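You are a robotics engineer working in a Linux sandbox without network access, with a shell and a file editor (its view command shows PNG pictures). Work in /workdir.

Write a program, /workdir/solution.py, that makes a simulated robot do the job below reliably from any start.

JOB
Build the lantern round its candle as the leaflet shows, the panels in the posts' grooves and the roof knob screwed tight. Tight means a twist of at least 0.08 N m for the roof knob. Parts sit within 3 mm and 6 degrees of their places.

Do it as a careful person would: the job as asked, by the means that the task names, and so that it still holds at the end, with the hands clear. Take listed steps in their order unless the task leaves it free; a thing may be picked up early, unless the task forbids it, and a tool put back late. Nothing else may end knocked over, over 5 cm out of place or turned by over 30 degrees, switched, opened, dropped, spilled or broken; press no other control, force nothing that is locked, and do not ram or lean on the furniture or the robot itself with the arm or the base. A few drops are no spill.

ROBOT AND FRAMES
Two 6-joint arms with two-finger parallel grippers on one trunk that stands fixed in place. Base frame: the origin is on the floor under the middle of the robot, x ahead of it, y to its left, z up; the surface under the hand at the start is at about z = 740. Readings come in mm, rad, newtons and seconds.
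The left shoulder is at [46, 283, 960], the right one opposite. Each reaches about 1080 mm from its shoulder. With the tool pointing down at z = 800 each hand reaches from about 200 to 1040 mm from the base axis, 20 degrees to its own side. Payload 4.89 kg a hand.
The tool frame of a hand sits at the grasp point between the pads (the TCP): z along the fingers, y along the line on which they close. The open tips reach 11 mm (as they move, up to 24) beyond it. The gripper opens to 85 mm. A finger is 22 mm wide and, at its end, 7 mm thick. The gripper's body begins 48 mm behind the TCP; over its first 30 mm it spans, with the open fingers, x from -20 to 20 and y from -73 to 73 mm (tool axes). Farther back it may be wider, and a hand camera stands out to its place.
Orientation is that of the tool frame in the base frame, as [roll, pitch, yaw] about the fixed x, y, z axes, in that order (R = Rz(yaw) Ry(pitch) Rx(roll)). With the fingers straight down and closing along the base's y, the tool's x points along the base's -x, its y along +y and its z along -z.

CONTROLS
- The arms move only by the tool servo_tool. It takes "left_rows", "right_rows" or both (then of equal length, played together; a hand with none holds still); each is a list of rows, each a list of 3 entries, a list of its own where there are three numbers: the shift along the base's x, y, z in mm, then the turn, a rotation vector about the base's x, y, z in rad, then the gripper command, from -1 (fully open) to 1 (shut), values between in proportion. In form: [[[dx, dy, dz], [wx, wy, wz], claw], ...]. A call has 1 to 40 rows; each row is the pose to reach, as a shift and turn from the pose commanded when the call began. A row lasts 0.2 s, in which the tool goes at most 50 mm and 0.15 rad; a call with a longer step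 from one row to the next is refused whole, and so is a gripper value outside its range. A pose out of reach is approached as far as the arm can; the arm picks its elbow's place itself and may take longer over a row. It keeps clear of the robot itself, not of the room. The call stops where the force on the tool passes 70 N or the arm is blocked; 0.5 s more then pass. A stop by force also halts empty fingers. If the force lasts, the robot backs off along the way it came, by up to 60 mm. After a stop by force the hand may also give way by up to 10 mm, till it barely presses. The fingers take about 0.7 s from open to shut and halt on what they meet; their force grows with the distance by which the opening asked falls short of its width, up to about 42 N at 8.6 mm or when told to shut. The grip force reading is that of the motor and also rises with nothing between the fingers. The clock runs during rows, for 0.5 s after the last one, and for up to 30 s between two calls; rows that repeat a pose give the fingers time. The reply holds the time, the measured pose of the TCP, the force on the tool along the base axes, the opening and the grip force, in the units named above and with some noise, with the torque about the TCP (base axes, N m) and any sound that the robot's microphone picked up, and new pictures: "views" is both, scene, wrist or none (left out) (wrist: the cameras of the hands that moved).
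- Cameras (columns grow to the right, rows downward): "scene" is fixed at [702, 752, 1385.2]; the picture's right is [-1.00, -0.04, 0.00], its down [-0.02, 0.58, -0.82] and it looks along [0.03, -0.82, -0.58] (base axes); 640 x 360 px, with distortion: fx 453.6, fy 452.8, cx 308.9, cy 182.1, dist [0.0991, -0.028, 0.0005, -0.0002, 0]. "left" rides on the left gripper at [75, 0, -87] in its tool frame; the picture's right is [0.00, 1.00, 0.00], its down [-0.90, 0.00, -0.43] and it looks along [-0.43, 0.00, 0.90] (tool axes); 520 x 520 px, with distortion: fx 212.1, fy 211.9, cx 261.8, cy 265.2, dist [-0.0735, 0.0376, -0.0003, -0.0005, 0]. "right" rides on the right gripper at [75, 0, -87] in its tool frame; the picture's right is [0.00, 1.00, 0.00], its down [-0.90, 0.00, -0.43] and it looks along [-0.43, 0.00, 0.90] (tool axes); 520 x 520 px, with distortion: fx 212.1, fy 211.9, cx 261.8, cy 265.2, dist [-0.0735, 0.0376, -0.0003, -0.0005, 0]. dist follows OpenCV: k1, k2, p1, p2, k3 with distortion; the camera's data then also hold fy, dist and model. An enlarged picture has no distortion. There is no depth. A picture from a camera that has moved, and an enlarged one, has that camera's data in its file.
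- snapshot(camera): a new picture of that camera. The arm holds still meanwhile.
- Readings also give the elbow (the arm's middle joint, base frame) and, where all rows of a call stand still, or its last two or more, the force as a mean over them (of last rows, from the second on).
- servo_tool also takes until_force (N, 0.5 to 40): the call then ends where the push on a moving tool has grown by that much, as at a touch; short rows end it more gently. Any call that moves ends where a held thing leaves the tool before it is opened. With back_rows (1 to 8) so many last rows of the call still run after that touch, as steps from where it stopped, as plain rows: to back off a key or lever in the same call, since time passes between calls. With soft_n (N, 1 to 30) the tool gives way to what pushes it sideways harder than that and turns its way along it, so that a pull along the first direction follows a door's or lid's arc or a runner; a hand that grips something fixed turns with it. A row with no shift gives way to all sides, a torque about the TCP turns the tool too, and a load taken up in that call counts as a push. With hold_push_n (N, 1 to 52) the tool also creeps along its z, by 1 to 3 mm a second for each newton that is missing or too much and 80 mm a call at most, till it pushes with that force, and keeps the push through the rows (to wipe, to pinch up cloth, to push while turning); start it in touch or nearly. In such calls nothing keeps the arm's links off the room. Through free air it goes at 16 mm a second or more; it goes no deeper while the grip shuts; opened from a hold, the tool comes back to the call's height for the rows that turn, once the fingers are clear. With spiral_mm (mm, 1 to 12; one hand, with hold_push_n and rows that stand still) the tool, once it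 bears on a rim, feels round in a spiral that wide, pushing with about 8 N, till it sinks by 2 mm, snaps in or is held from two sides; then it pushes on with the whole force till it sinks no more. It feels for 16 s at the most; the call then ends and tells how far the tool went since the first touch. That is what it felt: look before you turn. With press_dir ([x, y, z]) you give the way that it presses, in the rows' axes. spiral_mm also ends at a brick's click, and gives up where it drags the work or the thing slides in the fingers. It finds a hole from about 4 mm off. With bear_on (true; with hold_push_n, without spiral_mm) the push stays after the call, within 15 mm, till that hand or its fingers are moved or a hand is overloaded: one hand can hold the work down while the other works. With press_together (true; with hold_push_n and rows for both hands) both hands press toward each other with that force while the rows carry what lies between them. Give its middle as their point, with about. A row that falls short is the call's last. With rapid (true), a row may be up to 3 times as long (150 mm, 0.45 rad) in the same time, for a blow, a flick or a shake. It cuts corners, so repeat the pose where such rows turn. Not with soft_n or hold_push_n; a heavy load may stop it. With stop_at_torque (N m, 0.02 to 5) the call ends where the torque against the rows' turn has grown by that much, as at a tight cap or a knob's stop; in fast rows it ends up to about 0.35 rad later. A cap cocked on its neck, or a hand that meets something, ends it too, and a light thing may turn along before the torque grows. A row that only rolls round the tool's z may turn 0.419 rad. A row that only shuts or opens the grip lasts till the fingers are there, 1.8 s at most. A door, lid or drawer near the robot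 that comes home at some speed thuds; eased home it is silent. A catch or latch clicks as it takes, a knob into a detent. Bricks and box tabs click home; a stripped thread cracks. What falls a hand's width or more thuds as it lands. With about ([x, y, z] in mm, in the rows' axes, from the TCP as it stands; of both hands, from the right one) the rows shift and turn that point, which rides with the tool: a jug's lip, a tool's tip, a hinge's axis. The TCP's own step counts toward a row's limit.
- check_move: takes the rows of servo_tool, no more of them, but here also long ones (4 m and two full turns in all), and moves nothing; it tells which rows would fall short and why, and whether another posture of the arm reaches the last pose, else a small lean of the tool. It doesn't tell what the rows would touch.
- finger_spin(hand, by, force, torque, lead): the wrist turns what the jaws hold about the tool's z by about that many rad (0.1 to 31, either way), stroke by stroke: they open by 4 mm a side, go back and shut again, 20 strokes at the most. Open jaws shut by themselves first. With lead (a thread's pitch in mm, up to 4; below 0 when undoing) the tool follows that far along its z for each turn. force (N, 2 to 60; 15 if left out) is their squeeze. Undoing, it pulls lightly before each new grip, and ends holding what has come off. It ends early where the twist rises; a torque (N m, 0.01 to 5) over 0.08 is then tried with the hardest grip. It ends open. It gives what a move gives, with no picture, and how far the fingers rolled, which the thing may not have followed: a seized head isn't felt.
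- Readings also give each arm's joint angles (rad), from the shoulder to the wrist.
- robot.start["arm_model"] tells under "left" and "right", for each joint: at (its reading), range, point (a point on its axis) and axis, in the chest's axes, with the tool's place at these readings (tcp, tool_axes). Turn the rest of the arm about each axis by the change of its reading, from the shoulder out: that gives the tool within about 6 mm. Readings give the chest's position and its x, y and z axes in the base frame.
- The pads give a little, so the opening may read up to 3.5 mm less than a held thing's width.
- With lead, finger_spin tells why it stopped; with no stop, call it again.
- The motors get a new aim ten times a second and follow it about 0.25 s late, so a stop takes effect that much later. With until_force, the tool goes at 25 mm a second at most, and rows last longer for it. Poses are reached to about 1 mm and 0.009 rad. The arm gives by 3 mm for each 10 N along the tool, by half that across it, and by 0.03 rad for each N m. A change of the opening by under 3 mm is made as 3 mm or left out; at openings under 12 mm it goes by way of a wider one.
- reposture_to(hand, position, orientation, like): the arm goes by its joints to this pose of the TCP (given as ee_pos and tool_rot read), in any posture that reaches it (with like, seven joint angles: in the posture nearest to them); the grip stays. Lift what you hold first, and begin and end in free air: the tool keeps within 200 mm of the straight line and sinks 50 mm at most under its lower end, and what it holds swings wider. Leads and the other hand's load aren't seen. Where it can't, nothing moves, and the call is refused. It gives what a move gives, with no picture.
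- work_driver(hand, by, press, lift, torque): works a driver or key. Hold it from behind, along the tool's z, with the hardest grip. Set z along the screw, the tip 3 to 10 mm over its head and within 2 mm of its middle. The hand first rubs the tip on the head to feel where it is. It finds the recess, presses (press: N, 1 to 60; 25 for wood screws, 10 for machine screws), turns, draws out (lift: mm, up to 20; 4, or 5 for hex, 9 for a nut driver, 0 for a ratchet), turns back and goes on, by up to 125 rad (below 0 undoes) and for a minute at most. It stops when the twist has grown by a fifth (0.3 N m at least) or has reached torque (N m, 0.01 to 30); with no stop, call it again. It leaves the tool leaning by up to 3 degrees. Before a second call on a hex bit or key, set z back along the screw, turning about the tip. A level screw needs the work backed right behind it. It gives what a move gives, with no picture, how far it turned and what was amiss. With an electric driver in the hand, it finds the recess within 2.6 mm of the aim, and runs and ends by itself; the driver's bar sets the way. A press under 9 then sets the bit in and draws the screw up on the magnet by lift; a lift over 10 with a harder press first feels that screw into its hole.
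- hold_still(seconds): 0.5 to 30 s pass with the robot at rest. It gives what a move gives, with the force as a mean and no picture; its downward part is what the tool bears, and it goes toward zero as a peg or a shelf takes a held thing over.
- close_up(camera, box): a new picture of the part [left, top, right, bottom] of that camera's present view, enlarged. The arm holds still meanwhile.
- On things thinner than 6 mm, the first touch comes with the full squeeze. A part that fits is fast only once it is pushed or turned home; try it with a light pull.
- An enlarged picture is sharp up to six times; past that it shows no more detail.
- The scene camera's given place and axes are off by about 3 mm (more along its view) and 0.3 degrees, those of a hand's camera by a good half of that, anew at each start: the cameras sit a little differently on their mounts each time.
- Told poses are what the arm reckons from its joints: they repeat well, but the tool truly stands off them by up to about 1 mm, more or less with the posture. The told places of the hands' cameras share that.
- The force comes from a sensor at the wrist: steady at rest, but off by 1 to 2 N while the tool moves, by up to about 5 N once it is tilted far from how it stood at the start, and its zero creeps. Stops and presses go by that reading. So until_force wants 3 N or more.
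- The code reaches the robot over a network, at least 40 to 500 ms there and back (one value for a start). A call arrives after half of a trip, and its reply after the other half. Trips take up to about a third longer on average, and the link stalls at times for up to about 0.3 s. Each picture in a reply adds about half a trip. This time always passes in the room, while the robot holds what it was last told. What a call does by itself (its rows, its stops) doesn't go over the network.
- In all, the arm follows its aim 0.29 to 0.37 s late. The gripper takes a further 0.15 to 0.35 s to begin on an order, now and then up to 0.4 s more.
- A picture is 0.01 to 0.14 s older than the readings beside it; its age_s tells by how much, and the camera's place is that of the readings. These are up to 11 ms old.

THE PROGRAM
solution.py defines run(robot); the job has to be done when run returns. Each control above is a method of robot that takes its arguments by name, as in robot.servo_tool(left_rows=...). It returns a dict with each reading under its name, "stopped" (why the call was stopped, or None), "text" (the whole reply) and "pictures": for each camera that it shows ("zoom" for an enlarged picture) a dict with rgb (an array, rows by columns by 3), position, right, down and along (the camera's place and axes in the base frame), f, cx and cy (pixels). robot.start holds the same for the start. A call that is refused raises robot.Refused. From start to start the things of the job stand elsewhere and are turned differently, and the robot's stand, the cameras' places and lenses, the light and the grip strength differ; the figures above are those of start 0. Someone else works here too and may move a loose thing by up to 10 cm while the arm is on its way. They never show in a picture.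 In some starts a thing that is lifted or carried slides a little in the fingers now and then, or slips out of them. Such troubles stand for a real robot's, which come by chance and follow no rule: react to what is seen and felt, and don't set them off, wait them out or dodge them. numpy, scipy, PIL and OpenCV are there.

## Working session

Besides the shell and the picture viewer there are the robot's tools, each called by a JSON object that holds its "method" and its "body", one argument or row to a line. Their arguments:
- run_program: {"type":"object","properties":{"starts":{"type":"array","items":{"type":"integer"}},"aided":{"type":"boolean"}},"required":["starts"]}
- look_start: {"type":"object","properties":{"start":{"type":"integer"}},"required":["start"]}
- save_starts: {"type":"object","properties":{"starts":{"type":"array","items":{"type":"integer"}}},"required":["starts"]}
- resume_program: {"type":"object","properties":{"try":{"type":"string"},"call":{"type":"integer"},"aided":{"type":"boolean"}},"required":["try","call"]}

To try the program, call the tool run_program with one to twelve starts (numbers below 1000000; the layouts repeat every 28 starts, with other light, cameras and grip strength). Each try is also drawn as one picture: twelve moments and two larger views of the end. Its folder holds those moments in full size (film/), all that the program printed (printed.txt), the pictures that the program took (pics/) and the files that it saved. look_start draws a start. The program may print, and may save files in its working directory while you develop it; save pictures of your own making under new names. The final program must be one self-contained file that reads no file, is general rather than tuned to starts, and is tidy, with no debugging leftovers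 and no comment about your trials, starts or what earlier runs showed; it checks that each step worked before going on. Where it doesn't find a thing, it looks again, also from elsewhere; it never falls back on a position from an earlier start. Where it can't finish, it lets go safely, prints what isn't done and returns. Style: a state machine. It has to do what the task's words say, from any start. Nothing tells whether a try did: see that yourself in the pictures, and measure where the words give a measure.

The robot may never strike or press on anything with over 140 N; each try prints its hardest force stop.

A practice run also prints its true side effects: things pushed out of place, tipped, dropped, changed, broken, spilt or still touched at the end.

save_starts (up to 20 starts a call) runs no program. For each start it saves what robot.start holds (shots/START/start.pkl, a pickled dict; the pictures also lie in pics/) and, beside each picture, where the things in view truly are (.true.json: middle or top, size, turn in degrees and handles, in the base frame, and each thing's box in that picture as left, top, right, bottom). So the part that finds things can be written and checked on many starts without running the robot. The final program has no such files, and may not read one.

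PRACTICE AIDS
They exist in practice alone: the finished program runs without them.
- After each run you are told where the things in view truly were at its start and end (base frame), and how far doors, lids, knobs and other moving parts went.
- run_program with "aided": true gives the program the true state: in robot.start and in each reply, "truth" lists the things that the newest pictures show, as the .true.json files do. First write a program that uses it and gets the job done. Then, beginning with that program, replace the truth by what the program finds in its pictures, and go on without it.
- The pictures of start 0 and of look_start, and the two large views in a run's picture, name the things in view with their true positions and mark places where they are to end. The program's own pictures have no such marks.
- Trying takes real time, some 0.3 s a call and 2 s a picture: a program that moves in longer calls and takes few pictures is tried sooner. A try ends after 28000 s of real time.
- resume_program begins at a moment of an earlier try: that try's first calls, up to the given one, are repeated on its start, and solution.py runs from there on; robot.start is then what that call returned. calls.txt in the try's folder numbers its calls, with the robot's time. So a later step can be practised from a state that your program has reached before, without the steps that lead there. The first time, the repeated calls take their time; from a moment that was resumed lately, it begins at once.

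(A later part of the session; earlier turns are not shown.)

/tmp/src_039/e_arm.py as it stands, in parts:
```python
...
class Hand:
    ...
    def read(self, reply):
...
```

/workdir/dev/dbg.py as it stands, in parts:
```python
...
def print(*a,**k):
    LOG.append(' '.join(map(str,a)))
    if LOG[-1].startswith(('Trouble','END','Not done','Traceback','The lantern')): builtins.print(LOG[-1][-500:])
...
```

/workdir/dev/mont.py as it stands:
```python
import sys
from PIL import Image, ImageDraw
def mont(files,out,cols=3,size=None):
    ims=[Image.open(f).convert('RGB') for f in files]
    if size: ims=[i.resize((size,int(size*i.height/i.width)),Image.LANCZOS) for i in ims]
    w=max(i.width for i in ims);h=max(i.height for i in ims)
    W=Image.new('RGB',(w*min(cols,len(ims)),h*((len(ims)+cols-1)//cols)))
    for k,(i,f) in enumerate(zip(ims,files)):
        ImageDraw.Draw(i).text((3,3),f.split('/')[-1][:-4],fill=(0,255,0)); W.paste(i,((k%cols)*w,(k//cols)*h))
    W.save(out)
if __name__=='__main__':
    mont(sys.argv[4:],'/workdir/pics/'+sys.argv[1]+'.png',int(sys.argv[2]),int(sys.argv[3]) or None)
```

```bash
cd /workdir; L=runs/039_start147/log.txt; n=$(grep -n "has left the fingers" $L | head -1 | cut -d: -f1); sed -n "$((n-14)),\$p" $L | grep -v TRUE | awk '!/^    v/ || /panel 0.[6-9]/' | cut -c1-165 | head -75
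```

```text
[283 t541 r994] view_seat
[286 t547 r1010] sight
    v106 panel 0.91 n3 d[-0.28 -0.6   0.  ] r[0.  0.  0.1] at [919.31 199.05 753.  ] y89.9 t[-0.  0.]
[289 t553 r1018] pick
    v108 panel 0.97 n3 d[-0.23 -0.87  0.  ] r[0. 0. 0.] at [919.08 198.18 753.  ] y89.9 t[-0.  0.]
    v109 panel 0.93 n3 d[-0.29  0.65  0.  ] r[-0.1  0.  -0. ] at [918.74 198.53 781.27] y89.7 t[-0.1  0. ]
    v109 panel 0.94 n3 d[-0.29  0.63  0.  ] r[-0.1  0.   0. ] at [918.74 198.53 781.27] y89.7 t[-0.1  0. ]
    v109 panel 0.95 n4 d[-0.3   0.37 10.8 ] r[ 0.3 -0.   0. ] at [918.73 198.93 781.68] y89.7 t[-0.1 -0.3]
[297 t566 r1033] bring
      >> 571.0 ['stopped in row 7 (left hand): the held thing left the tool; the commanded pose is now the measured one']
Trouble: the panel has left the fingers
[298 t571 r1045] recover
[298 t571 r1045] release
[300 t574 r1047] survey
    v115 panel 0.91 n3 d[ 0.05 -0.03  0.  ] r[0. 0. 0.] at [819.47 199.14 753.  ] y90.0 t[0. 0.]
    v116 panel 0.87 n3 d[-0.07 -0.03  0.  ] r[0. 0. 0.] at [869.34 199.13 753.  ] y90.0 t[0. 0.]
    v118 panel 0.63 n6 d[-1.28  1.17 -0.76] r[ 0.1 -0.4  0.1] at [768.48 212.45 761.26] y90.1 t[ -0.3 -10. ]
[313 t617 r1120] choose
==================== panel left [869.3 203.3 868.5] yaw -90 lean 20 -> [ 771.4 -105.2  894.5] yaw -0 lean 20
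[313 t617 r1122] view_seat
[316 t626 r1136] sight
    v120 panel 0.88 n3 d[-0.18 -0.16  0.  ] r[-0.  0.  0.] at [869.16 198.97 753.  ] y90.0 t[-0.  0.]
[320 t632 r1147] survey
    v126 panel 0.93 n3 d[ 0.04 -0.2   0.  ] r[0. 0. 0.] at [819.6  199.19 753.  ] y90.0 t[0. 0.]
    v127 panel 0.86 n3 d[-0.03 -0.12 -0.  ] r[0.  0.  0.1] at [869.53 199.24 753.  ] y90.0 t[0. 0.]
    v129 panel 0.61 n6 d[-1.17 -0.09 -0.71] r[-0.9 -0.3  0.1] at [768.66 210.42 761.14] y90.1 t[-0.3 -9.1]
    v130 panel 0.63 n6 d[-1.18  1.3   0.42] r[ 0.  -0.3  0. ] at [768.67 188.75 762.42] y90.0 t[-0.3  9.9]
[329 t637 r1166] choose
==================== panel left [869.5 203.4 868.5] yaw -90 lean 20 -> [ 770.3 -107.9  894.5] yaw 0 lean 20
[329 t637 r1169] view_seat
[331 t644 r1181] sight
    v132 panel 0.91 n3 d[-0.26 -0.31  0.  ] r[ 0. -0. -0.] at [869.26 198.93 753.  ] y90.0 t[-0. -0.]
[334 t650 r1187] pick
    v134 panel 0.99 n3 d[-0.22 -0.61  0.  ] r[-0. -0. -0.] at [869.04 198.33 753.  ] y90.0 t[-0. -0.]
    v135 panel 0.92 n3 d[-0.29 -0.42 -0.  ] r[ 0.3 -0.   0. ] at [869.14 198.72 780.93] y89.9 t[ 0.  -0.3]
    v135 panel 0.92 n3 d[-0.3  -0.42  0.  ] r[ 0.4 -0.   0. ] at [869.14 198.76 780.93] y89.9 t[ 0.  -0.3]
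    v135 panel 0.93 n4 d[-0.3  -0.02 10.92] r[ 0.3 -0.   0. ] at [869.13 199.03 781.45] y89.9 t[ 0.  -0.3]
[342 t666 r1202] bring
      feel 9.9 free rel [  0.1   -0.32 162.28] y0.0 t[-0.2  0.1] F[-0.6  0.5 -0.9] T[-0.07 -0.1  -0.02]
    v136 panel 0.67 n3 d[-1.06 -0.03  0.  ] r[ 0. -0. -0.] at [ 773.41 -107.88  941.03] y-179.9 t[ 0.2 -0.1]
    v136 panel 0.71 n3 d[ 0.91 -0.    0.  ] r[-0.   1.4 -0. ] at [ 772.83 -107.86  941.06] y-179.9 t[ 1.6 -0.1]
    v136 panel 0.87 n4 d[-0.65  0.01  7.16] r[ 0.  -0.4  0. ] at [ 774.5  -107.85  937.78] y-179.9 t[-0.2 -0.1]
    v136 panel 0.87 n4 d[-0.7   0.01  7.19] r[ 0.  -0.4  0. ] at [ 774.47 -107.85  937.81] y-179.9 t[-0.2 -0.1]
    v136 panel 0.87 n4 d[-0.71  0.01  7.19] r[ 0.  -0.4  0. ] at [ 774.47 -107.85  937.82] y-179.9 t[-0.2 -0.1]
[345 t690 r1230] sound
      feel 35.1 free rel [ 58.36   0.28 126.68] y-0.2 t[-0.3 -0.2] F[-0.6  0.6 -1. ] T[-0.08 -0.1  -0.01]
      feel 22.0 STOP rel [ 58.02   0.28 122.39] y-0.2 t[-0.2 -0.2] F[-0.7  0.7 -0.5] T[-0.08 -0.17  0.  ]
    v137 panel 0.93 n3 d[-0.23  0.01  0.  ] r[ 0.  -0.2 -0. ] at [ 715.81 -108.4   910.13] y-179.9 t[-0.1  0.1]
    v137 panel 0.93 n3 d[-0.23  0.01  0.  ] r[ 0.  -0.3 -0. ] at [ 715.83 -108.4   910.13] y-179.9 t[-0.1  0.1]
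    v137 panel 0.94 n4 d[ 0.16  0.01 10.79] r[-0.   0.1  0. ] at [ 715.54 -108.4   910.52] y-179.9 t[0.3 0.1]
    v137 panel 0.93 n3 d[-0.23  0.01  0.  ] r[ 0.  -0.2 -0. ] at [ 715.81 -108.4   910.13] y-179.9 t[-0.1  0.1]
    v137 panel 0.93 n3 d[-0.23  0.01  0.  ] r[ 0.  -0.3 -0. ] at [ 715.83 -108.4   910.13] y-179.9 t[-0.1  0.1]
    v137 panel 0.93 n3 d[-0.24  0.01  0.  ] r[ 0.  -0.3 -0. ] at [ 715.83 -108.4   910.13] y-179.9 t[-0.1  0.1]
[350 t702 r1247] enter
      feel 2.1 free rel [ -0.47  -0.08 128.57] y-0.0 t[-4.1  0.2] F[-0.9  0.  -0.7] T[-0.01 -0.13 -0.01]
      feel 0.2 free rel [  0.73   0.12 128.37] y-0.0 t[-4.1  0.2] F[-0.7  0.1 -1.4] T[-0.01 -0.13 -0.01]
    v138 panel 0.94 n3 d[ 0.63 -0.01 -0.  ] r[-0.   0.3  0. ] at [ 773.74 -107.82  907.71] y-179.9 t[ 4.4 -0.3]
    v138 panel 0.95 n3 d[ 0.03 -0.01  0.  ] r[ 0. -0. -0.] at [ 773.85 -107.83  907.66] y-179.9 t[ 4.1 -0.3]
    v138 panel 0.95 n4 d[ 0.42 -0.01 10.68] r[-0.   0.4  0. ] at [ 773.52 -107.83  907.99] y-179.9 t[ 4.5 -0.3]
    v138 panel 0.94 n3 d[ 0.63 -0.01 -0.  ] r[-0.   0.3  0. ] at [ 773.74 -107.82  907.71] y-179.9 t[ 4.4 -0.3]
    v138 panel 0.95 n3 d[ 0.03 -0.01  0.  ] r[ 0. -0. -0.] at [ 773.85 -107.83  907.66] y-179.9 t[ 4.1 -0.3]
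    v138 panel 0.94 n3 d[ 0.64 -0.01  0.  ] r[-0.   0.4 -0. ] at [ 773.73 -107.82  907.71] y-179.9 t[ 4.5 -0.3]
      feel 9.5 free rel [  0.62   0.29 119.77] y0.0 t[-4.4  0.2] F[-0.8 -0.1 -1.3] T[ 0.03 -0.14  0.01]
    v139 panel 0.84 n3 d[-0.16  0.01  0.  ] r[-0.   0.3 -0. ] at [ 772.89 -107.78  898.95] y-179.9 t[ 4.7 -0.3]
    v139 panel 0.81 n3 d[-0.15  0.01  0.  ] r[-0.   0.3 -0. ] at [ 772.87 -107.78  898.95] y-179.9 t[ 4.7 -0.3]
    v139 panel 0.94 n4 d[-0.62 -0.01 11.09] r[-0.   0.2 -0. ] at [ 772.59 -107.8   899.62] y-179.9 t[ 4.6 -0.3]
    v139 panel 0.84 n3 d[-0.16  0.01  0.  ] r[-0.   0.3 -0. ] at [ 772.89 -107.78  898.95] y-179.9 t[ 4.7 -0.3]
    v139 panel 0.81 n3 d[-0.15  0.01  0.  ] r[-0.   0.3 -0. ] at [ 772.87 -107.78  898.95] y-179.9 t[ 4.7 -0.3]
    v139 panel 0.81 n3 d[-0.16  0.01  0.  ] r[-0.   0.3 -0. ] at [ 772.86 -107.78  898.95] y-179.9 t[ 4.7 -0.3]
    v139 panel 0.89 n3 d[-0.8  0.   0. ] r[ 0.  -0.1 -0. ] at [ 772.98 -107.78  898.89] y-179.9 t[ 4.3 -0.3]
    v139 panel 0.89 n3 d[-0.8  0.   0. ] r[ 0.  -0.1  0. ] at [ 772.98 -107.78  898.89] y-179.9 t[ 4.3 -0.3]
    v140 panel 0.95 n3 d[0.14 0.01 0.  ] r[ 0.  -0.3 -0. ] at [ 774.87 -107.64  899.69] y-179.9 t[ 4.4 -0.3]
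    v140 panel 0.95 n3 d[0.13 0.01 0.  ] r[ 0.  -0.3  0. ] at [ 774.88 -107.64  899.69] y-179.9 t[ 4.4 -0.3]
    v140 panel 0.94 n4 d[-0.14  0.   10.74] r[ 0.  -0.3 -0. ] at [ 774.63 -107.65  900.04] y-179.9 t[ 4.4 -0.3]
    v140 panel 0.95 n3 d[0.14 0.01 0.  ] r[ 0.  -0.3 -0. ] at [ 774.87 -107.64  899.69] y-179.9 t[ 4.4 -0.3]
```

```bash
cd /workdir; L=runs/039_start150/log.txt; n=$(grep -n "has left the fingers" $L | head -1 | cut -d: -f1); sed -n "$((n-12)),$((n+4))p" $L | cut -c1-165;  grep "^\[" $L | tail -42 | head -12; echo; L=runs/039_start155/log.txt; grep -n "^Trouble\|^====\|>>" $L | cut -c1-170
```

```text
[199 t376 r698] pick
    v076 post 0.98 n3 d[ 0.14 -0.22  0.  ] r[-0.  -0.   0.2] at [917.31 260.58 753.  ] y0.1 t[-0. -0.]
    v076 top 0.97 n3 d[-0.31  0.03  0.  ] r[ 0.  -0.  -0.6] at [917.   260.61 753.  ] y-0.5 t[-0.  0.]
    v076 top 0.77 n3 d[-0.29  0.03  0.  ] r[ 0.  -0.  -0.5] at [917.02 260.61 753.  ] y89.6 t[-0.  0.]
    v076 top 0.63 n3 d[-0.37 -0.01  0.  ] r[ 0.  -0.  -0.5] at [916.94 260.57 753.  ] y179.6 t[-0.  0.]
    v076 top 0.81 n3 d[-0.39 -0.01  0.  ] r[ 0.  -0.  -0.5] at [916.92 260.57 753.  ] y-90.4 t[-0.  0.]
    v077 post 0.80 n3 d[0.07 0.15 0.  ] r[-0.  0.  0.] at [917.45 260.22 780.4 ] y0.1 t[0.1 0.1]
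    v077 post 0.80 n3 d[0.07 0.15 0.  ] r[-0.  0. -0.] at [917.45 260.22 780.4 ] y0.1 t[0.1 0.1]
    v077 post 0.80 n4 d[ 0.88  0.15 12.08] r[-0.   0.3  0. ] at [917.69 260.22 779.68] y0.1 t[0.3 0.1]
    v077 post 0.82 n4 d[ 1.12  0.16 11.89] r[-0.   0.4  0. ] at [917.75 260.22 779.49] y0.1 t[0.4 0.1]
[207 t390 r718] bring
      >> 394.9 ['stopped in row 6 (left hand): the held thing left the tool; the commanded pose is now the measured one']
Trouble: the post has left the fingers
[208 t395 r725] recover
[208 t395 r725] release
[210 t399 r728] survey
    v079 lantern 0.84 n3 d[1.11 2.05 0.  ] r[0.  0.  0.5] at [774.73  34.56 749.  ] y0.3 t[0. 0.]
[191 t364 r682] view_seat
[195 t370 r690] sight
[199 t376 r698] pick
[207 t390 r718] bring
[208 t395 r725] recover
[208 t395 r725] release
[210 t399 r728] survey
[307 t850 r1952] choose
[307 t850 r1952] recover
[307 t850 r1952] survey
[399 t1277 r2659] choose
[399 t1277 r2659] recover

131:==================== dish right [677.9 -27.1 775.8] yaw -0 lean 0 -> [826.5 -16.  799.8] yaw 0 lean 0
138:      >> 162.7 ['stopped in row 4 (right hand): the held thing left the tool; the commanded pose is now the measured one']
139:Trouble: the dish has left the fingers
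146:==================== dish left [675.9 -26.  775.8] yaw 0 lean 0 -> [825.2 -15.2 799.8] yaw 0 lean 0
176:==================== candle right [ 898.6 -273.2  809.5] yaw -0 lean 10 -> [824.5 -16.7 839. ] yaw 0 lean 10
207:==================== post left [896.  145.9 886.7] yaw -0 lean 38 -> [883.  -65.6 894.7] yaw -90 lean 38
270:==================== post left [965.5 145.9 887.4] yaw -0 lean 20 -> [884.9  45.6 895.4] yaw -90 lean 20
329:==================== post left [967.3 212.1 886.6] yaw -0 lean 10 -> [766.5 -74.  894.6] yaw 0 lean 10
384:==================== post left [901.3 211.8 886.6] yaw 0 lean 10 -> [766.3  41.8 894.6] yaw -0 lean 10
444:==================== panel left [821.4 354.8 868.5] yaw 90 lean -30 -> [883.9 -10.  894.5] yaw 90 lean -30
600:Trouble: the panel does not come down on its seat
940:Trouble: the panel does not come down on its seat
991:==================== panel left [821.  339.9 867.9] yaw 90 lean 38 -> [882.2  -7.5 893.9] yaw -90 lean 38
1008:      >> 1149.1 ['stopped in row 4 (left hand): the held thing left the tool; the commanded pose is now the measured one']
1009:Trouble: the panel has left the fingers
1137:==================== panel left [872.5 367.3 875. ] yaw 90 lean -44 -> [881.7  -7.7 893.9] yaw 90 lean -38
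1146:==================== panel left [879.5 351.6 876.4] yaw -90 lean -30 -> [884.3  -8.7 893.9] yaw 90 lean -38
1155:==================== panel left [879.5 357.4 873.9] yaw 90 lean -43 -> [884.2  -8.9 893.9] yaw 90 lean -38
1164:==================== panel left [879.7 347.8 874.5] yaw -90 lean -34 -> [884.   -8.7 893.9] yaw 90 lean -38
1173:==================== panel left [879.6 341.8 873.2] yaw -90 lean -33 -> [884.   -8.7 893.9] yaw 90 lean -38
1285:==================== panel left [821.3 338.6 873.8] yaw 90 lean 20 -> [824.3  41.9 893.8] yaw -0 lean 10
1326:==================== panel left [822.  339.5 875.1] yaw 90 lean 29 -> [822.7 -74.5 894.5] yaw 0 lean 20
1454:==================== panel left [921.4 344.7 868.5] yaw 90 lean 20 -> [822.5 -74.2 894.5] yaw 0 lean 20
1648:==================== panel left [971.5 351.1 867.8] yaw -90 lean 10 -> [824.   41.8 893.8] yaw -0 lean 10
1749:==================== panel left [822.1 339.4 871.9] yaw 90 lean 10 -> [768.4 -16.2 892.2] yaw -90 lean 0
1790:==================== panel left [821.9 344.2 873.4] yaw 90 lean 9 -> [768.3 -16.  892.2] yaw -90 lean 0
1830:==================== panel left [822.  336.9 873. ] yaw 90 lean 21 -> [768.1 -13.9 893.8] yaw -90 lean 10
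1870:==================== panel left [821.9 337.6 870.2] yaw 90 lean 12 -> [768.2 -16.  892.2] yaw -90 lean 0
1909:==================== panel left [821.9 339.  874.2] yaw 90 lean 2 -> [768.  -13.8 893.8] yaw 90 lean -10
1947:==================== panel left [822.2 336.3 873.3] yaw 90 lean 21 -> [768.3 -14.2 893.8] yaw -90 lean 10
1986:==================== panel left [822.  342.4 875.2] yaw 90 lean -9 -> [768.3 -11.9 894.5] yaw 90 lean -20
1995:==================== panel left [821.5 331.1 871.8] yaw -91 lean -34 -> [768.  -12.4 894.5] yaw 90 lean -20
2004:==================== panel left [821.  336.1 867.3] yaw -90 lean -41 -> [768.1 -12.3 894.5] yaw 90 lean -20
2056:==================== panel left [821.4 346.8 874.1] yaw 90 lean -2 -> [768.2 -14.2 893.8] yaw 90 lean -10
2093:==================== panel left [822.1 334.4 873.6] yaw 89 lean 31 -> [768.3 -12.1 894.5] yaw -90 lean 20
2142:==================== panel left [822.2 332.  872.7] yaw 89 lean 41 -> [767.9  -9.9 894.5] yaw -90 lean 30
```

```bash
cd /workdir; L=runs/039_start155/log.txt; sed -n '444,640p' $L | awk '/^\[/ || /feel/ || /Trouble/ || /===/ || / post /' | cut -c1-125 | head -60; sed -n '940,1010p' $L | awk '/^\[/ || /feel/ || /Trouble/ || /===/' | cut -c1-125
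```

```text
==================== panel left [821.4 354.8 868.5] yaw 90 lean -30 -> [883.9 -10.  894.5] yaw 90 lean -30
[254 t539 r914] view_seat
    v094 post 0.94 n3 d[ 0.15 -0.03  0.  ] r[0.  0.  0.5] at [884.06 -74.   761.  ] y90.8 t[0. 0.]
    v094 post 0.98 n3 d[0.12 0.38 0.  ] r[0.  0.  0.6] at [884.62  42.09 761.  ] y-179.9 t[0. 0.]
[257 t547 r934] sight
[260 t554 r941] pick
[268 t569 r953] bring
[271 t578 r969] sound
      feel 35.0 free rel [ 57.73  -0.09 127.21] y0.1 t[-0.   0.2] F[-0.5 -1.3 -0.5] T[ 0.12 -0.08  0.01]
      feel 22.0 STOP rel [ 58.03   0.3  122.31] y0.2 t[-0.   0.2] F[-0.5 -1.3  0.4] T[ 0.1  -0.09  0.01]
[276 t590 r984] enter
      feel 2.5 free rel [ -1.08   0.19 128.35] y-0.2 t[ 4.6 -0.1] F[-0.7 -1.6 -0.9] T[ 0.13 -0.08  0.  ]
      feel 0.2 free rel [  0.5   -0.02 129.36] y0.1 t[ 4.5 -0.1] F[-0.9 -1.5 -1. ] T[ 0.1  -0.14  0.02]
      feel 9.5 STOP rel [  0.2    0.07 122.96] y0.2 t[4.5 0. ] F[-0.9 -1.6 -0.2] T[ 0.13 -0.13  0.02]
      feel 0.0 free rel [  0.45   0.23 128.72] y0.1 t[ 4.4 -0.1] F[-0.6 -1.6 -0.9] T[ 0.13 -0.09  0.  ]
      feel 9.5 STOP rel [  0.15   0.43 123.12] y0.1 t[ 4.4 -0.1] F[-0.5 -1.9 -0.1] T[ 0.19 -0.09  0.  ]
      feel 9.5 STOP rel [ -0.51  -0.23 123.05] y0.1 t[ 4.4 -0.1] F[-0.7 -1.8  0.2] T[ 0.18 -0.13  0.04]
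      feel 0.0 free rel [  0.07   0.64 129.16] y0.2 t[4.4 0. ] F[-0.8 -1.6 -1.5] T[ 0.1  -0.11  0.02]
      feel 9.5 STOP rel [  0.27   0.54 123.06] y0.2 t[4.4 0. ] F[-0.6 -1.9 -0.3] T[ 0.16 -0.12  0.01]
      feel 0.1 free rel [  0.3    0.88 128.87] y0.1 t[ 4.4 -0.1] F[-0.8 -1.3 -0.9] T[ 0.11 -0.11  0.01]
      feel 9.5 STOP rel [  0.2    1.28 123.27] y0.1 t[ 4.4 -0.1] F[-0.6 -1.5  0.2] T[ 0.17 -0.09  0.01]
      feel 9.5 STOP rel [ -0.35   0.44 122.82] y0.2 t[4.3 0. ] F[-0.6 -1.7 -0.1] T[ 0.15 -0.1   0.  ]
      feel 9.5 STOP rel [  0.25  -0.36 122.99] y0.1 t[ 4.3 -0.1] F[-0.4 -1.5 -0.2] T[ 0.13 -0.08  0.  ]
      feel 9.5 STOP rel [ -1.25   0.55 123.08] y0.2 t[4.3 0. ] F[-0.7 -1.6 -0.1] T[ 0.15 -0.1   0.02]
      feel 9.5 STOP rel [  0.76   0.21 122.87] y0.1 t[ 4.3 -0.1] F[-0.5 -1.6  0.1] T[ 0.14 -0.08  0.01]
      feel 9.5 STOP rel [ -0.67  -1.12 122.87] y0.1 t[ 4.3 -0.1] F[-0.6 -1.4  0.2] T[ 0.16 -0.09  0.01]
      feel 9.5 STOP rel [  0.32  -1.16 122.57] y0.1 t[ 4.3 -0.1] F[-0.1 -1.1 -0.1] T[ 0.08 -0.05 -0.02]
      feel 1.4 free rel [  0.83  -0.36 122.76] y0.2 t[4.2 0. ] F[-0.5 -1.4  2.4] T[ 0.2  -0.13  0.01]
      feel 1.5 free rel [  1.07  -0.29 122.2 ] y0.2 t[4.1 0.2] F[-0.4 -1.8  5.1] T[ 0.29 -0.12  0.01]
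      feel 9.5 STOP rel [  0.72   0.71 118.34] y0.2 t[ 4.3 -0.1] F[-0.4 -1.2 -0.9] T[ 0.08 -0.06 -0.01]
      feel 1.3 free rel [  1.17   0.03 123.51] y0.1 t[4.3 0.3] F[-0.6 -1.3  2.8] T[ 0.25 -0.11  0.  ]
      feel 2.4 free rel [ -0.01  -0.28 121.59] y0.1 t[4.2 0.3] F[-0.9 -1.2  2.9] T[ 0.23 -0.13  0.03]
      feel 9.5 STOP rel [  0.04   0.16 117.24] y0.1 t[4.4 0.5] F[-0.8 -1.8 -0.9] T[ 0.14 -0.1   0.02]
      feel 0.1 free rel [ -0.2   -0.07 120.59] y0.1 t[ 4.6 -0.2] F[-1.3 -2.1 -1.2] T[ 0.13 -0.18  0.07]
      feel 9.5 STOP rel [  0.74  -1.03 113.92] y-0.3 t[ 4.3 -0.5] F[-0.4 -1.8 -0.5] T[ 0.09 -0.08 -0.01]
[336 t709 r1205] lower
      feel 2.0 free rel [  0.22  -1.02 110.6 ] y0.1 t[0.  0.1] F[-0.8 -1.2 -1.1] T[ 0.05 -0.11  0.03]
      feel 105.1 STOP rel [  0.71   0.18 109.3 ] y0.1 t[0.  0.1] F[-0.8 -1.2 -1.1] T[ 0.04 -0.1   0.01]
      feel 108.0 STOP rel [  0.01   0.18 106.9 ] y0.1 t[0.  0.1] F[-0.5 -1.2 -1.1] T[ 0.05 -0.08  0.  ]
      feel 108.4 STOP rel [  0.01   0.38 105.8 ] y0.1 t[0.  0.1] F[-0.7 -1.9 -0.9] T[ 0.14 -0.1   0.02]
      feel 108.0 STOP rel [  0.31  -0.02 104.4 ] y0.1 t[0.  0.1] F[-0.9 -1.4 -1. ] T[ 0.11 -0.13  0.03]
Trouble: the panel does not come down on its seat
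[358 t740 r1238] recover
[359 t741 r1240] survey
[363 t752 r1259] bring
      feel 23.1 free rel [ -0.16  -0.42 161.67] y-0.1 t[0.5 0.9] F[-1.2 -1.6 -0.6] T[ 0.14 -0.15  0.06]
[366 t763 r1276] sound
      feel 35.1 free rel [ 58.34  -0.49 127.19] y-0.2 t[-0.2  0.1] F[-1.3 -2.1 -0.9] T[ 0.13 -0.15  0.08]
      feel 22.0 STOP rel [ 58.13  -0.29 114.69] y-0.2 t[-0.2  0.1] F[-0.8 -2.  -0.1] T[ 0.08 -0.11  0.04]
[371 t777 r1295] enter
      feel 0.2 free rel [ -0.36  -0.02 128.98] y0.3 t[4.4 0. ] F[-0.8 -1.9 -0.9] T[ 0.08 -0.1   0.02]
      feel 0.0 free rel [ -0.36  -0.02 128.98] y0.3 t[4.4 0. ] F[-0.7 -1.5 -0.7] T[ 0.07 -0.09  0.01]
      feel 9.5 free rel [ -0.36  -0.02 119.48] y0.3 t[4.4 0. ] F[-1.  -1.5 -1.1] T[ 0.02 -0.11  0.04]
Trouble: the panel does not come down on its seat
[490 t1003 r1747] recover
[491 t1005 r1749] set_down
      feel 133.0 free rel [365.47  62.04  24.06] y-0.3 t[-0.3 -0.1] F[-1.1 -2.7 -1.2] T[ 0.13 -0.15  0.06]
      feel 15.8 free rel [364.    61.36  13.28] y0.2 t[0.3 0. ] F[-1.4 -2.2 -0.5] T[ 0.14 -0.15  0.08]
      feel 0.1 free rel [363.9   61.22  13.48] y0.3 t[0.3 0.1] F[-1.4 -2.1 -0.8] T[ 0.1  -0.15  0.08]
      feel 44.0 STOP rel [364.4   60.53 -16.14] y-0.3 t[-0.2  0.3] F[-0.6 -2.5  0.6] T[ 0.16 -0.1   0.01]
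      feel 10.8 free rel [364.85  61.    12.58] y-0.3 t[-0.2  0.3] F[-1.1 -2.2 -0.8] T[ 0.11 -0.13  0.08]
      feel 43.9 STOP rel [364.67  60.57 -16.85] y-0.2 t[-0.3  0.3] F[-1.  -2.3 -0.8] T[ 0.1  -0.11  0.03]
      feel 11.1 free rel [364.78  62.21  12.84] y-0.3 t[-0.2  0.1] F[-1.6 -2.2 -0.3] T[ 0.15 -0.15  0.13]
      feel 44.0 STOP rel [365.27  61.21 -17.36] y-0.3 t[-0.2  0.1] F[-1.3 -2.  -0.7] T[ 0.07 -0.15  0.08]
      feel 11.1 free rel [364.72  61.86  12.74] y-0.3 t[-0.4  0.1] F[-1.1 -3.  -0.6] T[ 0.19 -0.12  0.06]
      feel 44.0 STOP rel [363.86  61.77 -17.3 ] y0.1 t[-0.1 -0.1] F[-1.3 -2.4 -0.3] T[ 0.07 -0.15  0.1 ]
      feel 12.8 free rel [363.81  61.61  13.14] y-0.2 t[0.1 0.2] F[-1.3 -2.2 -0.8] T[ 0.09 -0.14  0.09]
      feel 0.1 free rel [363.81  61.85  13.14] y-0.3 t[0.1 0.1] F[-1.3 -2.4 -0.5] T[ 0.14 -0.14  0.08]
      feel 44.0 STOP rel [364.3   61.41 -19.05] y-0.3 t[0.2 0.2] F[-1.2 -2.2 -1.1] T[ 0.05 -0.11  0.04]
[514 t1073 r1852] release
[516 t1076 r1856] survey
[528 t1103 r1905] choose
==================== panel left [821.  339.9 867.9] yaw 90 lean 38 -> [882.2  -7.5 893.9] yaw -90 lean 38
[528 t1103 r1905] view_seat
[531 t1114 r1915] sight
[535 t1125 r1929] pick
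[543 t1143 r1951] bring
Trouble: the panel has left the fingers
[544 t1149 r1958] recover
```

```bash
cd /workdir; python3 - <<'E'
import re,glob
for d,key in(('039_start147','has left'),('039_start150','has left'),('039_start155','panel has left')):
    L=open(f'/workdir/runs/{d}/log.txt').read(); i=L.index(key); print(d,re.findall(r'v(\d\d\d)',L[i:])[:1], [m for m in re.findall(r'v(\d\d\d)',L[:i])][-1:])
E
ls runs/039_start147/film | head -20
```

```text
039_start147 ['111'] ['109']
039_start150 ['079'] ['077']
039_start155 ['161'] ['159']
00_0s.png
01_41s.png
02_77s.png
03_123s.png
04_178s.png
05_249s.png
06_314s.png
07_441s.png
08_626s.png
09_813s.png
10_905s.png
11_1045s.png
```

```bash
cd /workdir; grep -n "v09[5-9]\|v10[01]" runs/039_start155/log.txt | cut -c1-130 | awk 'NR<=40 && (/lantern/ || NR%3==0)' | head -24; python3 dev/mont.py m1 3 520 runs/039_start155/v{097,099,100,101,104,112}.jpg;  python3 dev/mont.py m2 3 520 runs/039_start147/v{111,118,119}.jpg runs/039_start150/v{080,081}.jpg runs/039_start155/v163.jpg
```

```text
454:    v098 panel 0.86 n3 d[0.05 0.33 0.  ] r[-0.1 -0.   0. ] at [821.29 348.67 780.59] y90.0 t[0.  0.2]
458:    v099 panel 0.99 n3 d[ 0.03  0.07 -0.  ] r[-0.1  0.  -0. ] at [885.1  -16.11 940.75] y89.6 t[-3.9  2. ]
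459:    v099 lantern 0.82 n3 d[-0.06  0.11  0.  ] r[0.  0.  0.4] at [826.56 -16.4  749.  ] y0.4 t[0. 0.]
460:    v099 lantern 0.82 n4 d[-0.02  0.11  0.35] r[0.  0.  0.4] at [826.59 -16.4  749.35] y0.4 t[0. 0.]
464:    v100 panel 0.93 n3 d[-0.03 -0.01  0.  ] r[ 0.2  0.  -0. ] at [884.64  42.25 909.37] y90.1 t[-0.2 -0.2]
467:    v100 panel 0.93 n3 d[-0.03 -0.01  0.  ] r[ 0.2  0.  -0. ] at [884.64  42.25 909.37] y90.1 t[-0.2 -0.2]
472:    v101 panel 0.90 n3 d[-0.02 -0.05  0.  ] r[ 0.1 -0.   0. ] at [884.57 -15.73 908.41] y89.9 t[-0.   4.6]
475:    v101 panel 0.90 n3 d[-0.02 -0.05  0.  ] r[ 0.1 -0.   0. ] at [884.57 -15.73 908.41] y89.9 t[-0.   4.6]
478:    v101 lantern 0.85 n3 d[ 0.12 -0.33  0.  ] r[ 0.   0.  -0.3] at [826.67 -16.46 749.  ] y0.1 t[0. 0.]
479:    v101 lantern 0.85 n4 d[ 0.12 -0.33  0.08] r[ 0.   0.  -0.3] at [826.68 -16.45 749.08] y0.1 t[0. 0.]
```

View /workdir/pics/m1.png

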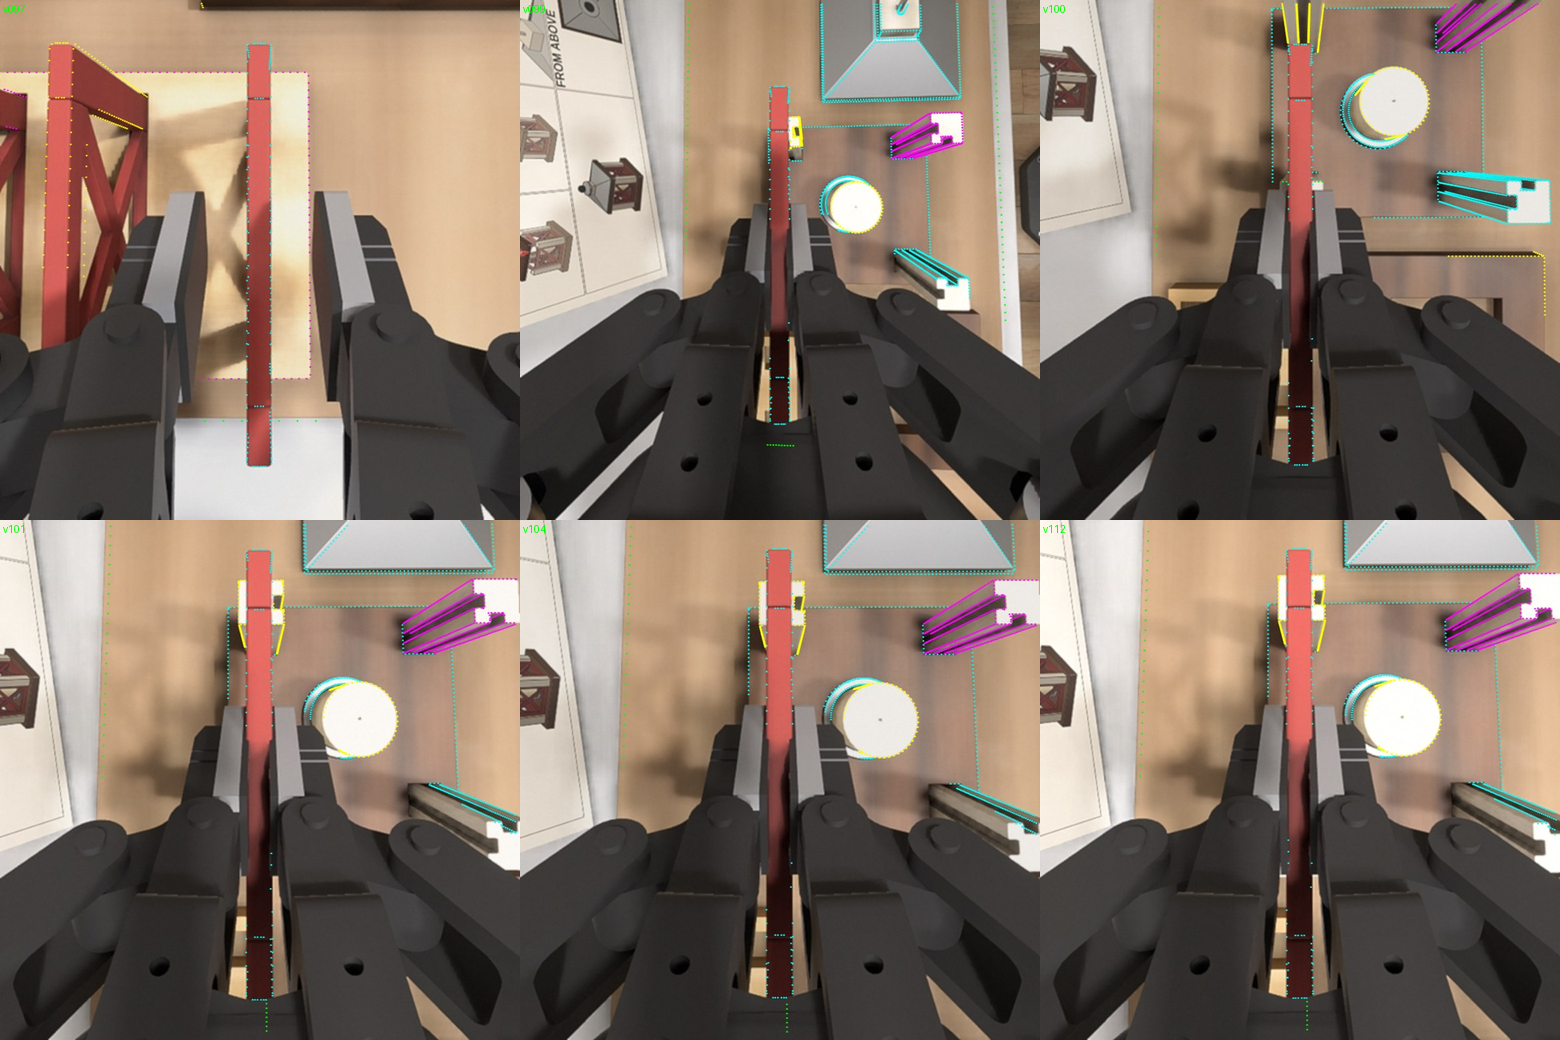

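View /workdir/pics/m2.png

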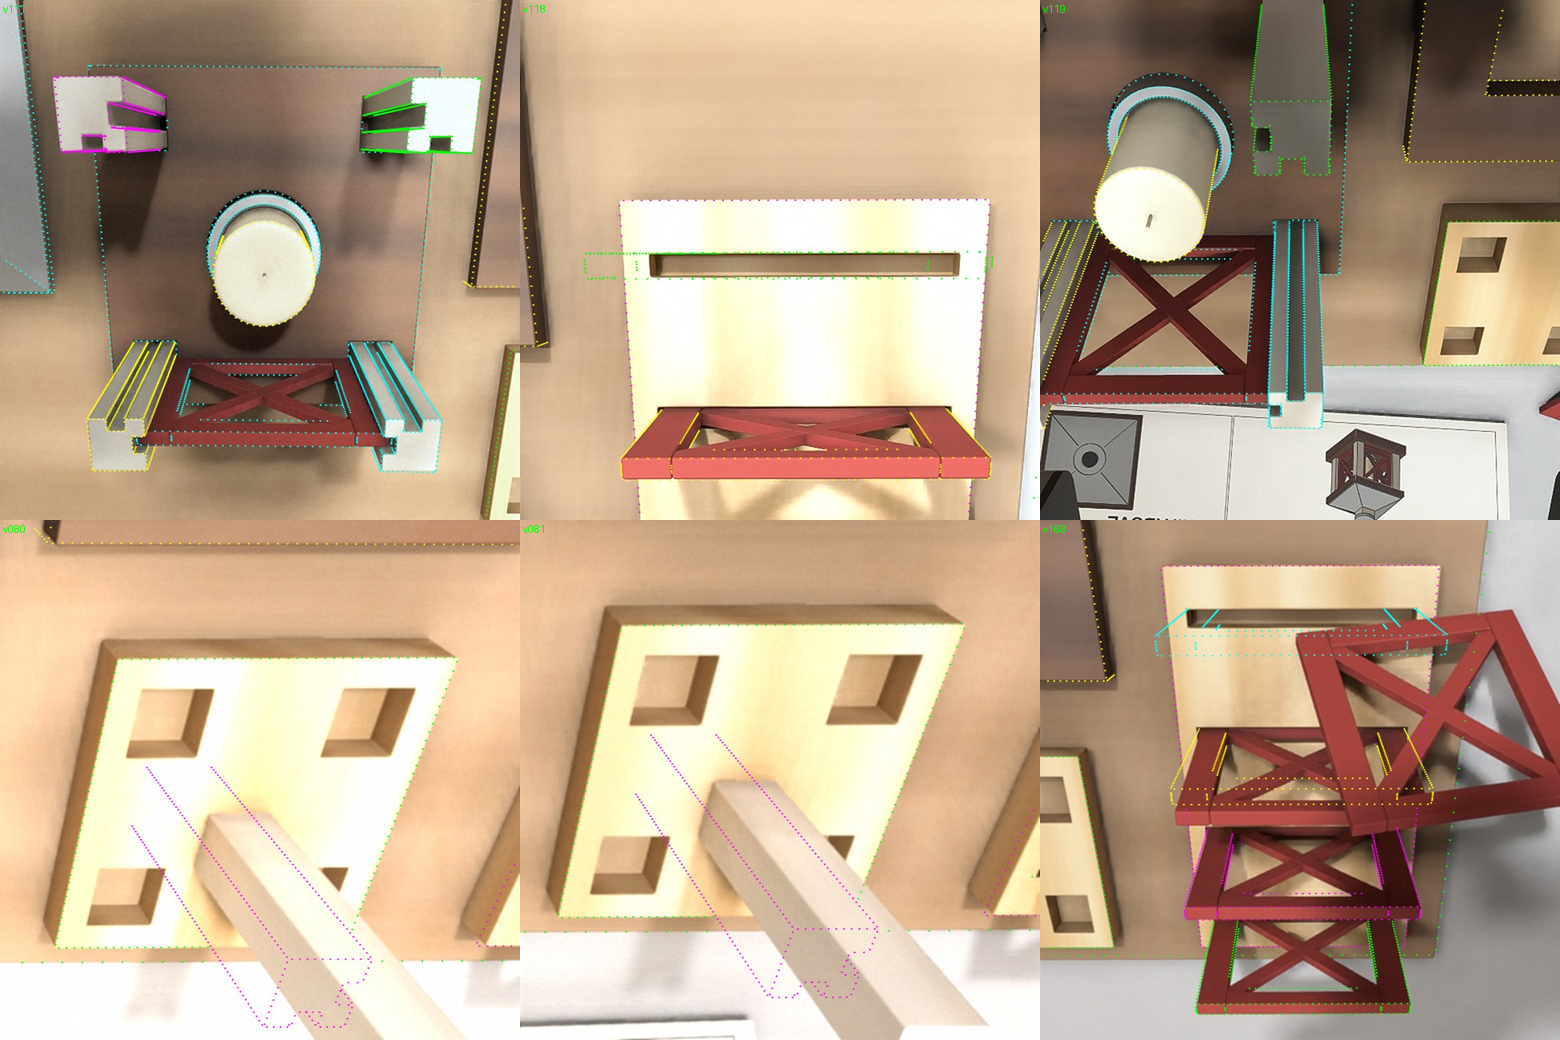

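```bash
cd /workdir; for d in runs/0{1[5-9],2[0-6],34,37,39}_*; do f=$d/log.txt; [ -f $f ] || f=$d/printed.txt; t=$(grep -h -o "the [a-z ]* has left the fingers" $f | sed 's/the //; s/ has left.*//' | tr '\n' ','); [ -n "$t" ] && echo -n "${d#runs/}:$t "; done; echo; ls -d runs/0{1[5-9],2[0-6],34,37,39}_* | wc -l; sed -n '640,940p' runs/039_start155/log.txt | awk '/^\[/ || /feel 9.5/' | cut -c1-100 | head -24; python3 dev/mont.py m1 2 520 runs/039_start147/film/11*.png runs/039_start155/film/11*.png; grep -n "986\| 9[5-9][0-9]\.[0-9]* *1[0-9][0-9]" runs/039_start147/log.txt | tail -3 | cut -c1-100
```

```text
015_start0:candle, 017_start31:dome, 018_start65:roof, 018_start66:dish, 018_start70:roof,dome, 019_start62:roof,dome, 022_start65:dome, 023_start90:dome, 026_start109:post,knob, 026_start111:post, 026_start112:candle,roof, 026_start114:roof, 026_start115:dish,roof, 026_start119:knob, 034_start125:roof, 034_start127:dome, 039_start147:panel, 039_start150:post, 039_start155:dish,panel, 
114
      feel 9.5 STOP rel [  1.     0.73 117.44] y0.3 t[4.5 0. ] F[-1.  -2.1 -0.7] T[ 0.09 -0.11  0.02
      feel 9.5 STOP rel [ -0.06   0.22 117.23] y0.3 t[4.5 0. ] F[-1.2 -2.  -0.1] T[ 0.11 -0.14  0.06
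      feel 9.5 STOP rel [  1.17  -0.09 117.24] y0.3 t[4.4 0. ] F[-1.1 -2.2  0.2] T[ 0.15 -0.15  0.05
      feel 9.5 STOP rel [  1.13   0.06 116.8 ] y0.3 t[ 4.3 -0. ] F[-1.2 -1.9 -0.4] T[ 0.1  -0.13  0.
      feel 9.5 STOP rel [  1.02   0.06 116.83] y-0.2 t[4.3 0.3] F[-0.6 -1.9  0.3] T[ 0.11 -0.08  0. 
      feel 9.5 STOP rel [ -0.27   0.01 116.39] y-0.2 t[4.3 0.2] F[-1.4 -2.  -0.8] T[ 0.11 -0.14  0.0
      feel 9.5 STOP rel [  0.96  -0.63 116.26] y-0.2 t[4.5 0.1] F[-1.2 -1.7  0. ] T[ 0.1  -0.13  0.0
      feel 9.5 STOP rel [ -0.21   1.11 115.96] y-0.2 t[4.3 0.1] F[-0.9 -2.2  0. ] T[ 0.12 -0.12  0.0
      feel 9.5 STOP rel [  1.2    1.39 116.42] y0.4 t[ 4.5 -0.1] F[-1.1 -1.8  0.3] T[ 0.14 -0.14  0.
      feel 9.5 STOP rel [ -0.27  -1.06 116.03] y0.3 t[ 4.4 -0.2] F[-1.1 -2.1 -0.6] T[ 0.1  -0.11  0.
      feel 9.5 STOP rel [ -0.1   -1.   115.64] y-0.2 t[ 4.1 -0.2] F[-1.2 -2.2 -0.3] T[ 0.12 -0.13  0
      feel 9.5 STOP rel [  1.03   0.78 116.31] y-0.1 t[4.7 0. ] F[-1.3 -1.6  0.1] T[ 0.1  -0.15  0.0
      feel 9.5 STOP rel [  1.99  -0.02 116.47] y-0.2 t[4.6 0. ] F[-1.4 -2.  -0.4] T[ 0.08 -0.15  0.0
      feel 9.5 STOP rel [ -0.19   0.28 116.2 ] y-0.2 t[4.6 0. ] F[-0.9 -2.3  0.1] T[ 0.16 -0.12  0.0
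      feel 9.5 STOP rel [  0.36  -1.28 116.35] y-0.2 t[4.5 0. ] F[-1.  -1.9 -0.5] T[ 0.05 -0.13  0.0
      feel 9.5 STOP rel [  1.67  -1.73 115.76] y-0.1 t[4.4 0. ] F[-1.  -2.1 -0.5] T[ 0.08 -0.13  0.0
      feel 9.5 STOP rel [  1.47  -0.17 115.55] y-0.2 t[4.3 0. ] F[-1.  -2.3 -0.1] T[ 0.15 -0.12  0.0
      feel 9.5 STOP rel [  1.74   1.04 115.28] y-0.1 t[4.1 0. ] F[-1.5 -2.3 -0.2] T[ 0.12 -0.17  0.0
      feel 9.5 STOP rel [  0.87   1.71 115.53] y-0.3 t[ 4.4 -0.3] F[-1.3 -2.1 -0.1] T[ 0.1  -0.17  0
      feel 9.5 STOP rel [ -0.76   1.57 114.87] y-0.3 t[ 4.4 -0.3] F[-0.8 -2.3 -1.4] T[ 0.05 -0.09  0
      feel 9.5 STOP rel [ -1.05   0.36 114.82] y0.1 t[4.4 0.2] F[-1.3 -2.1  0.2] T[ 0.11 -0.14  0.1 
[468 t973 r1702] lower
```

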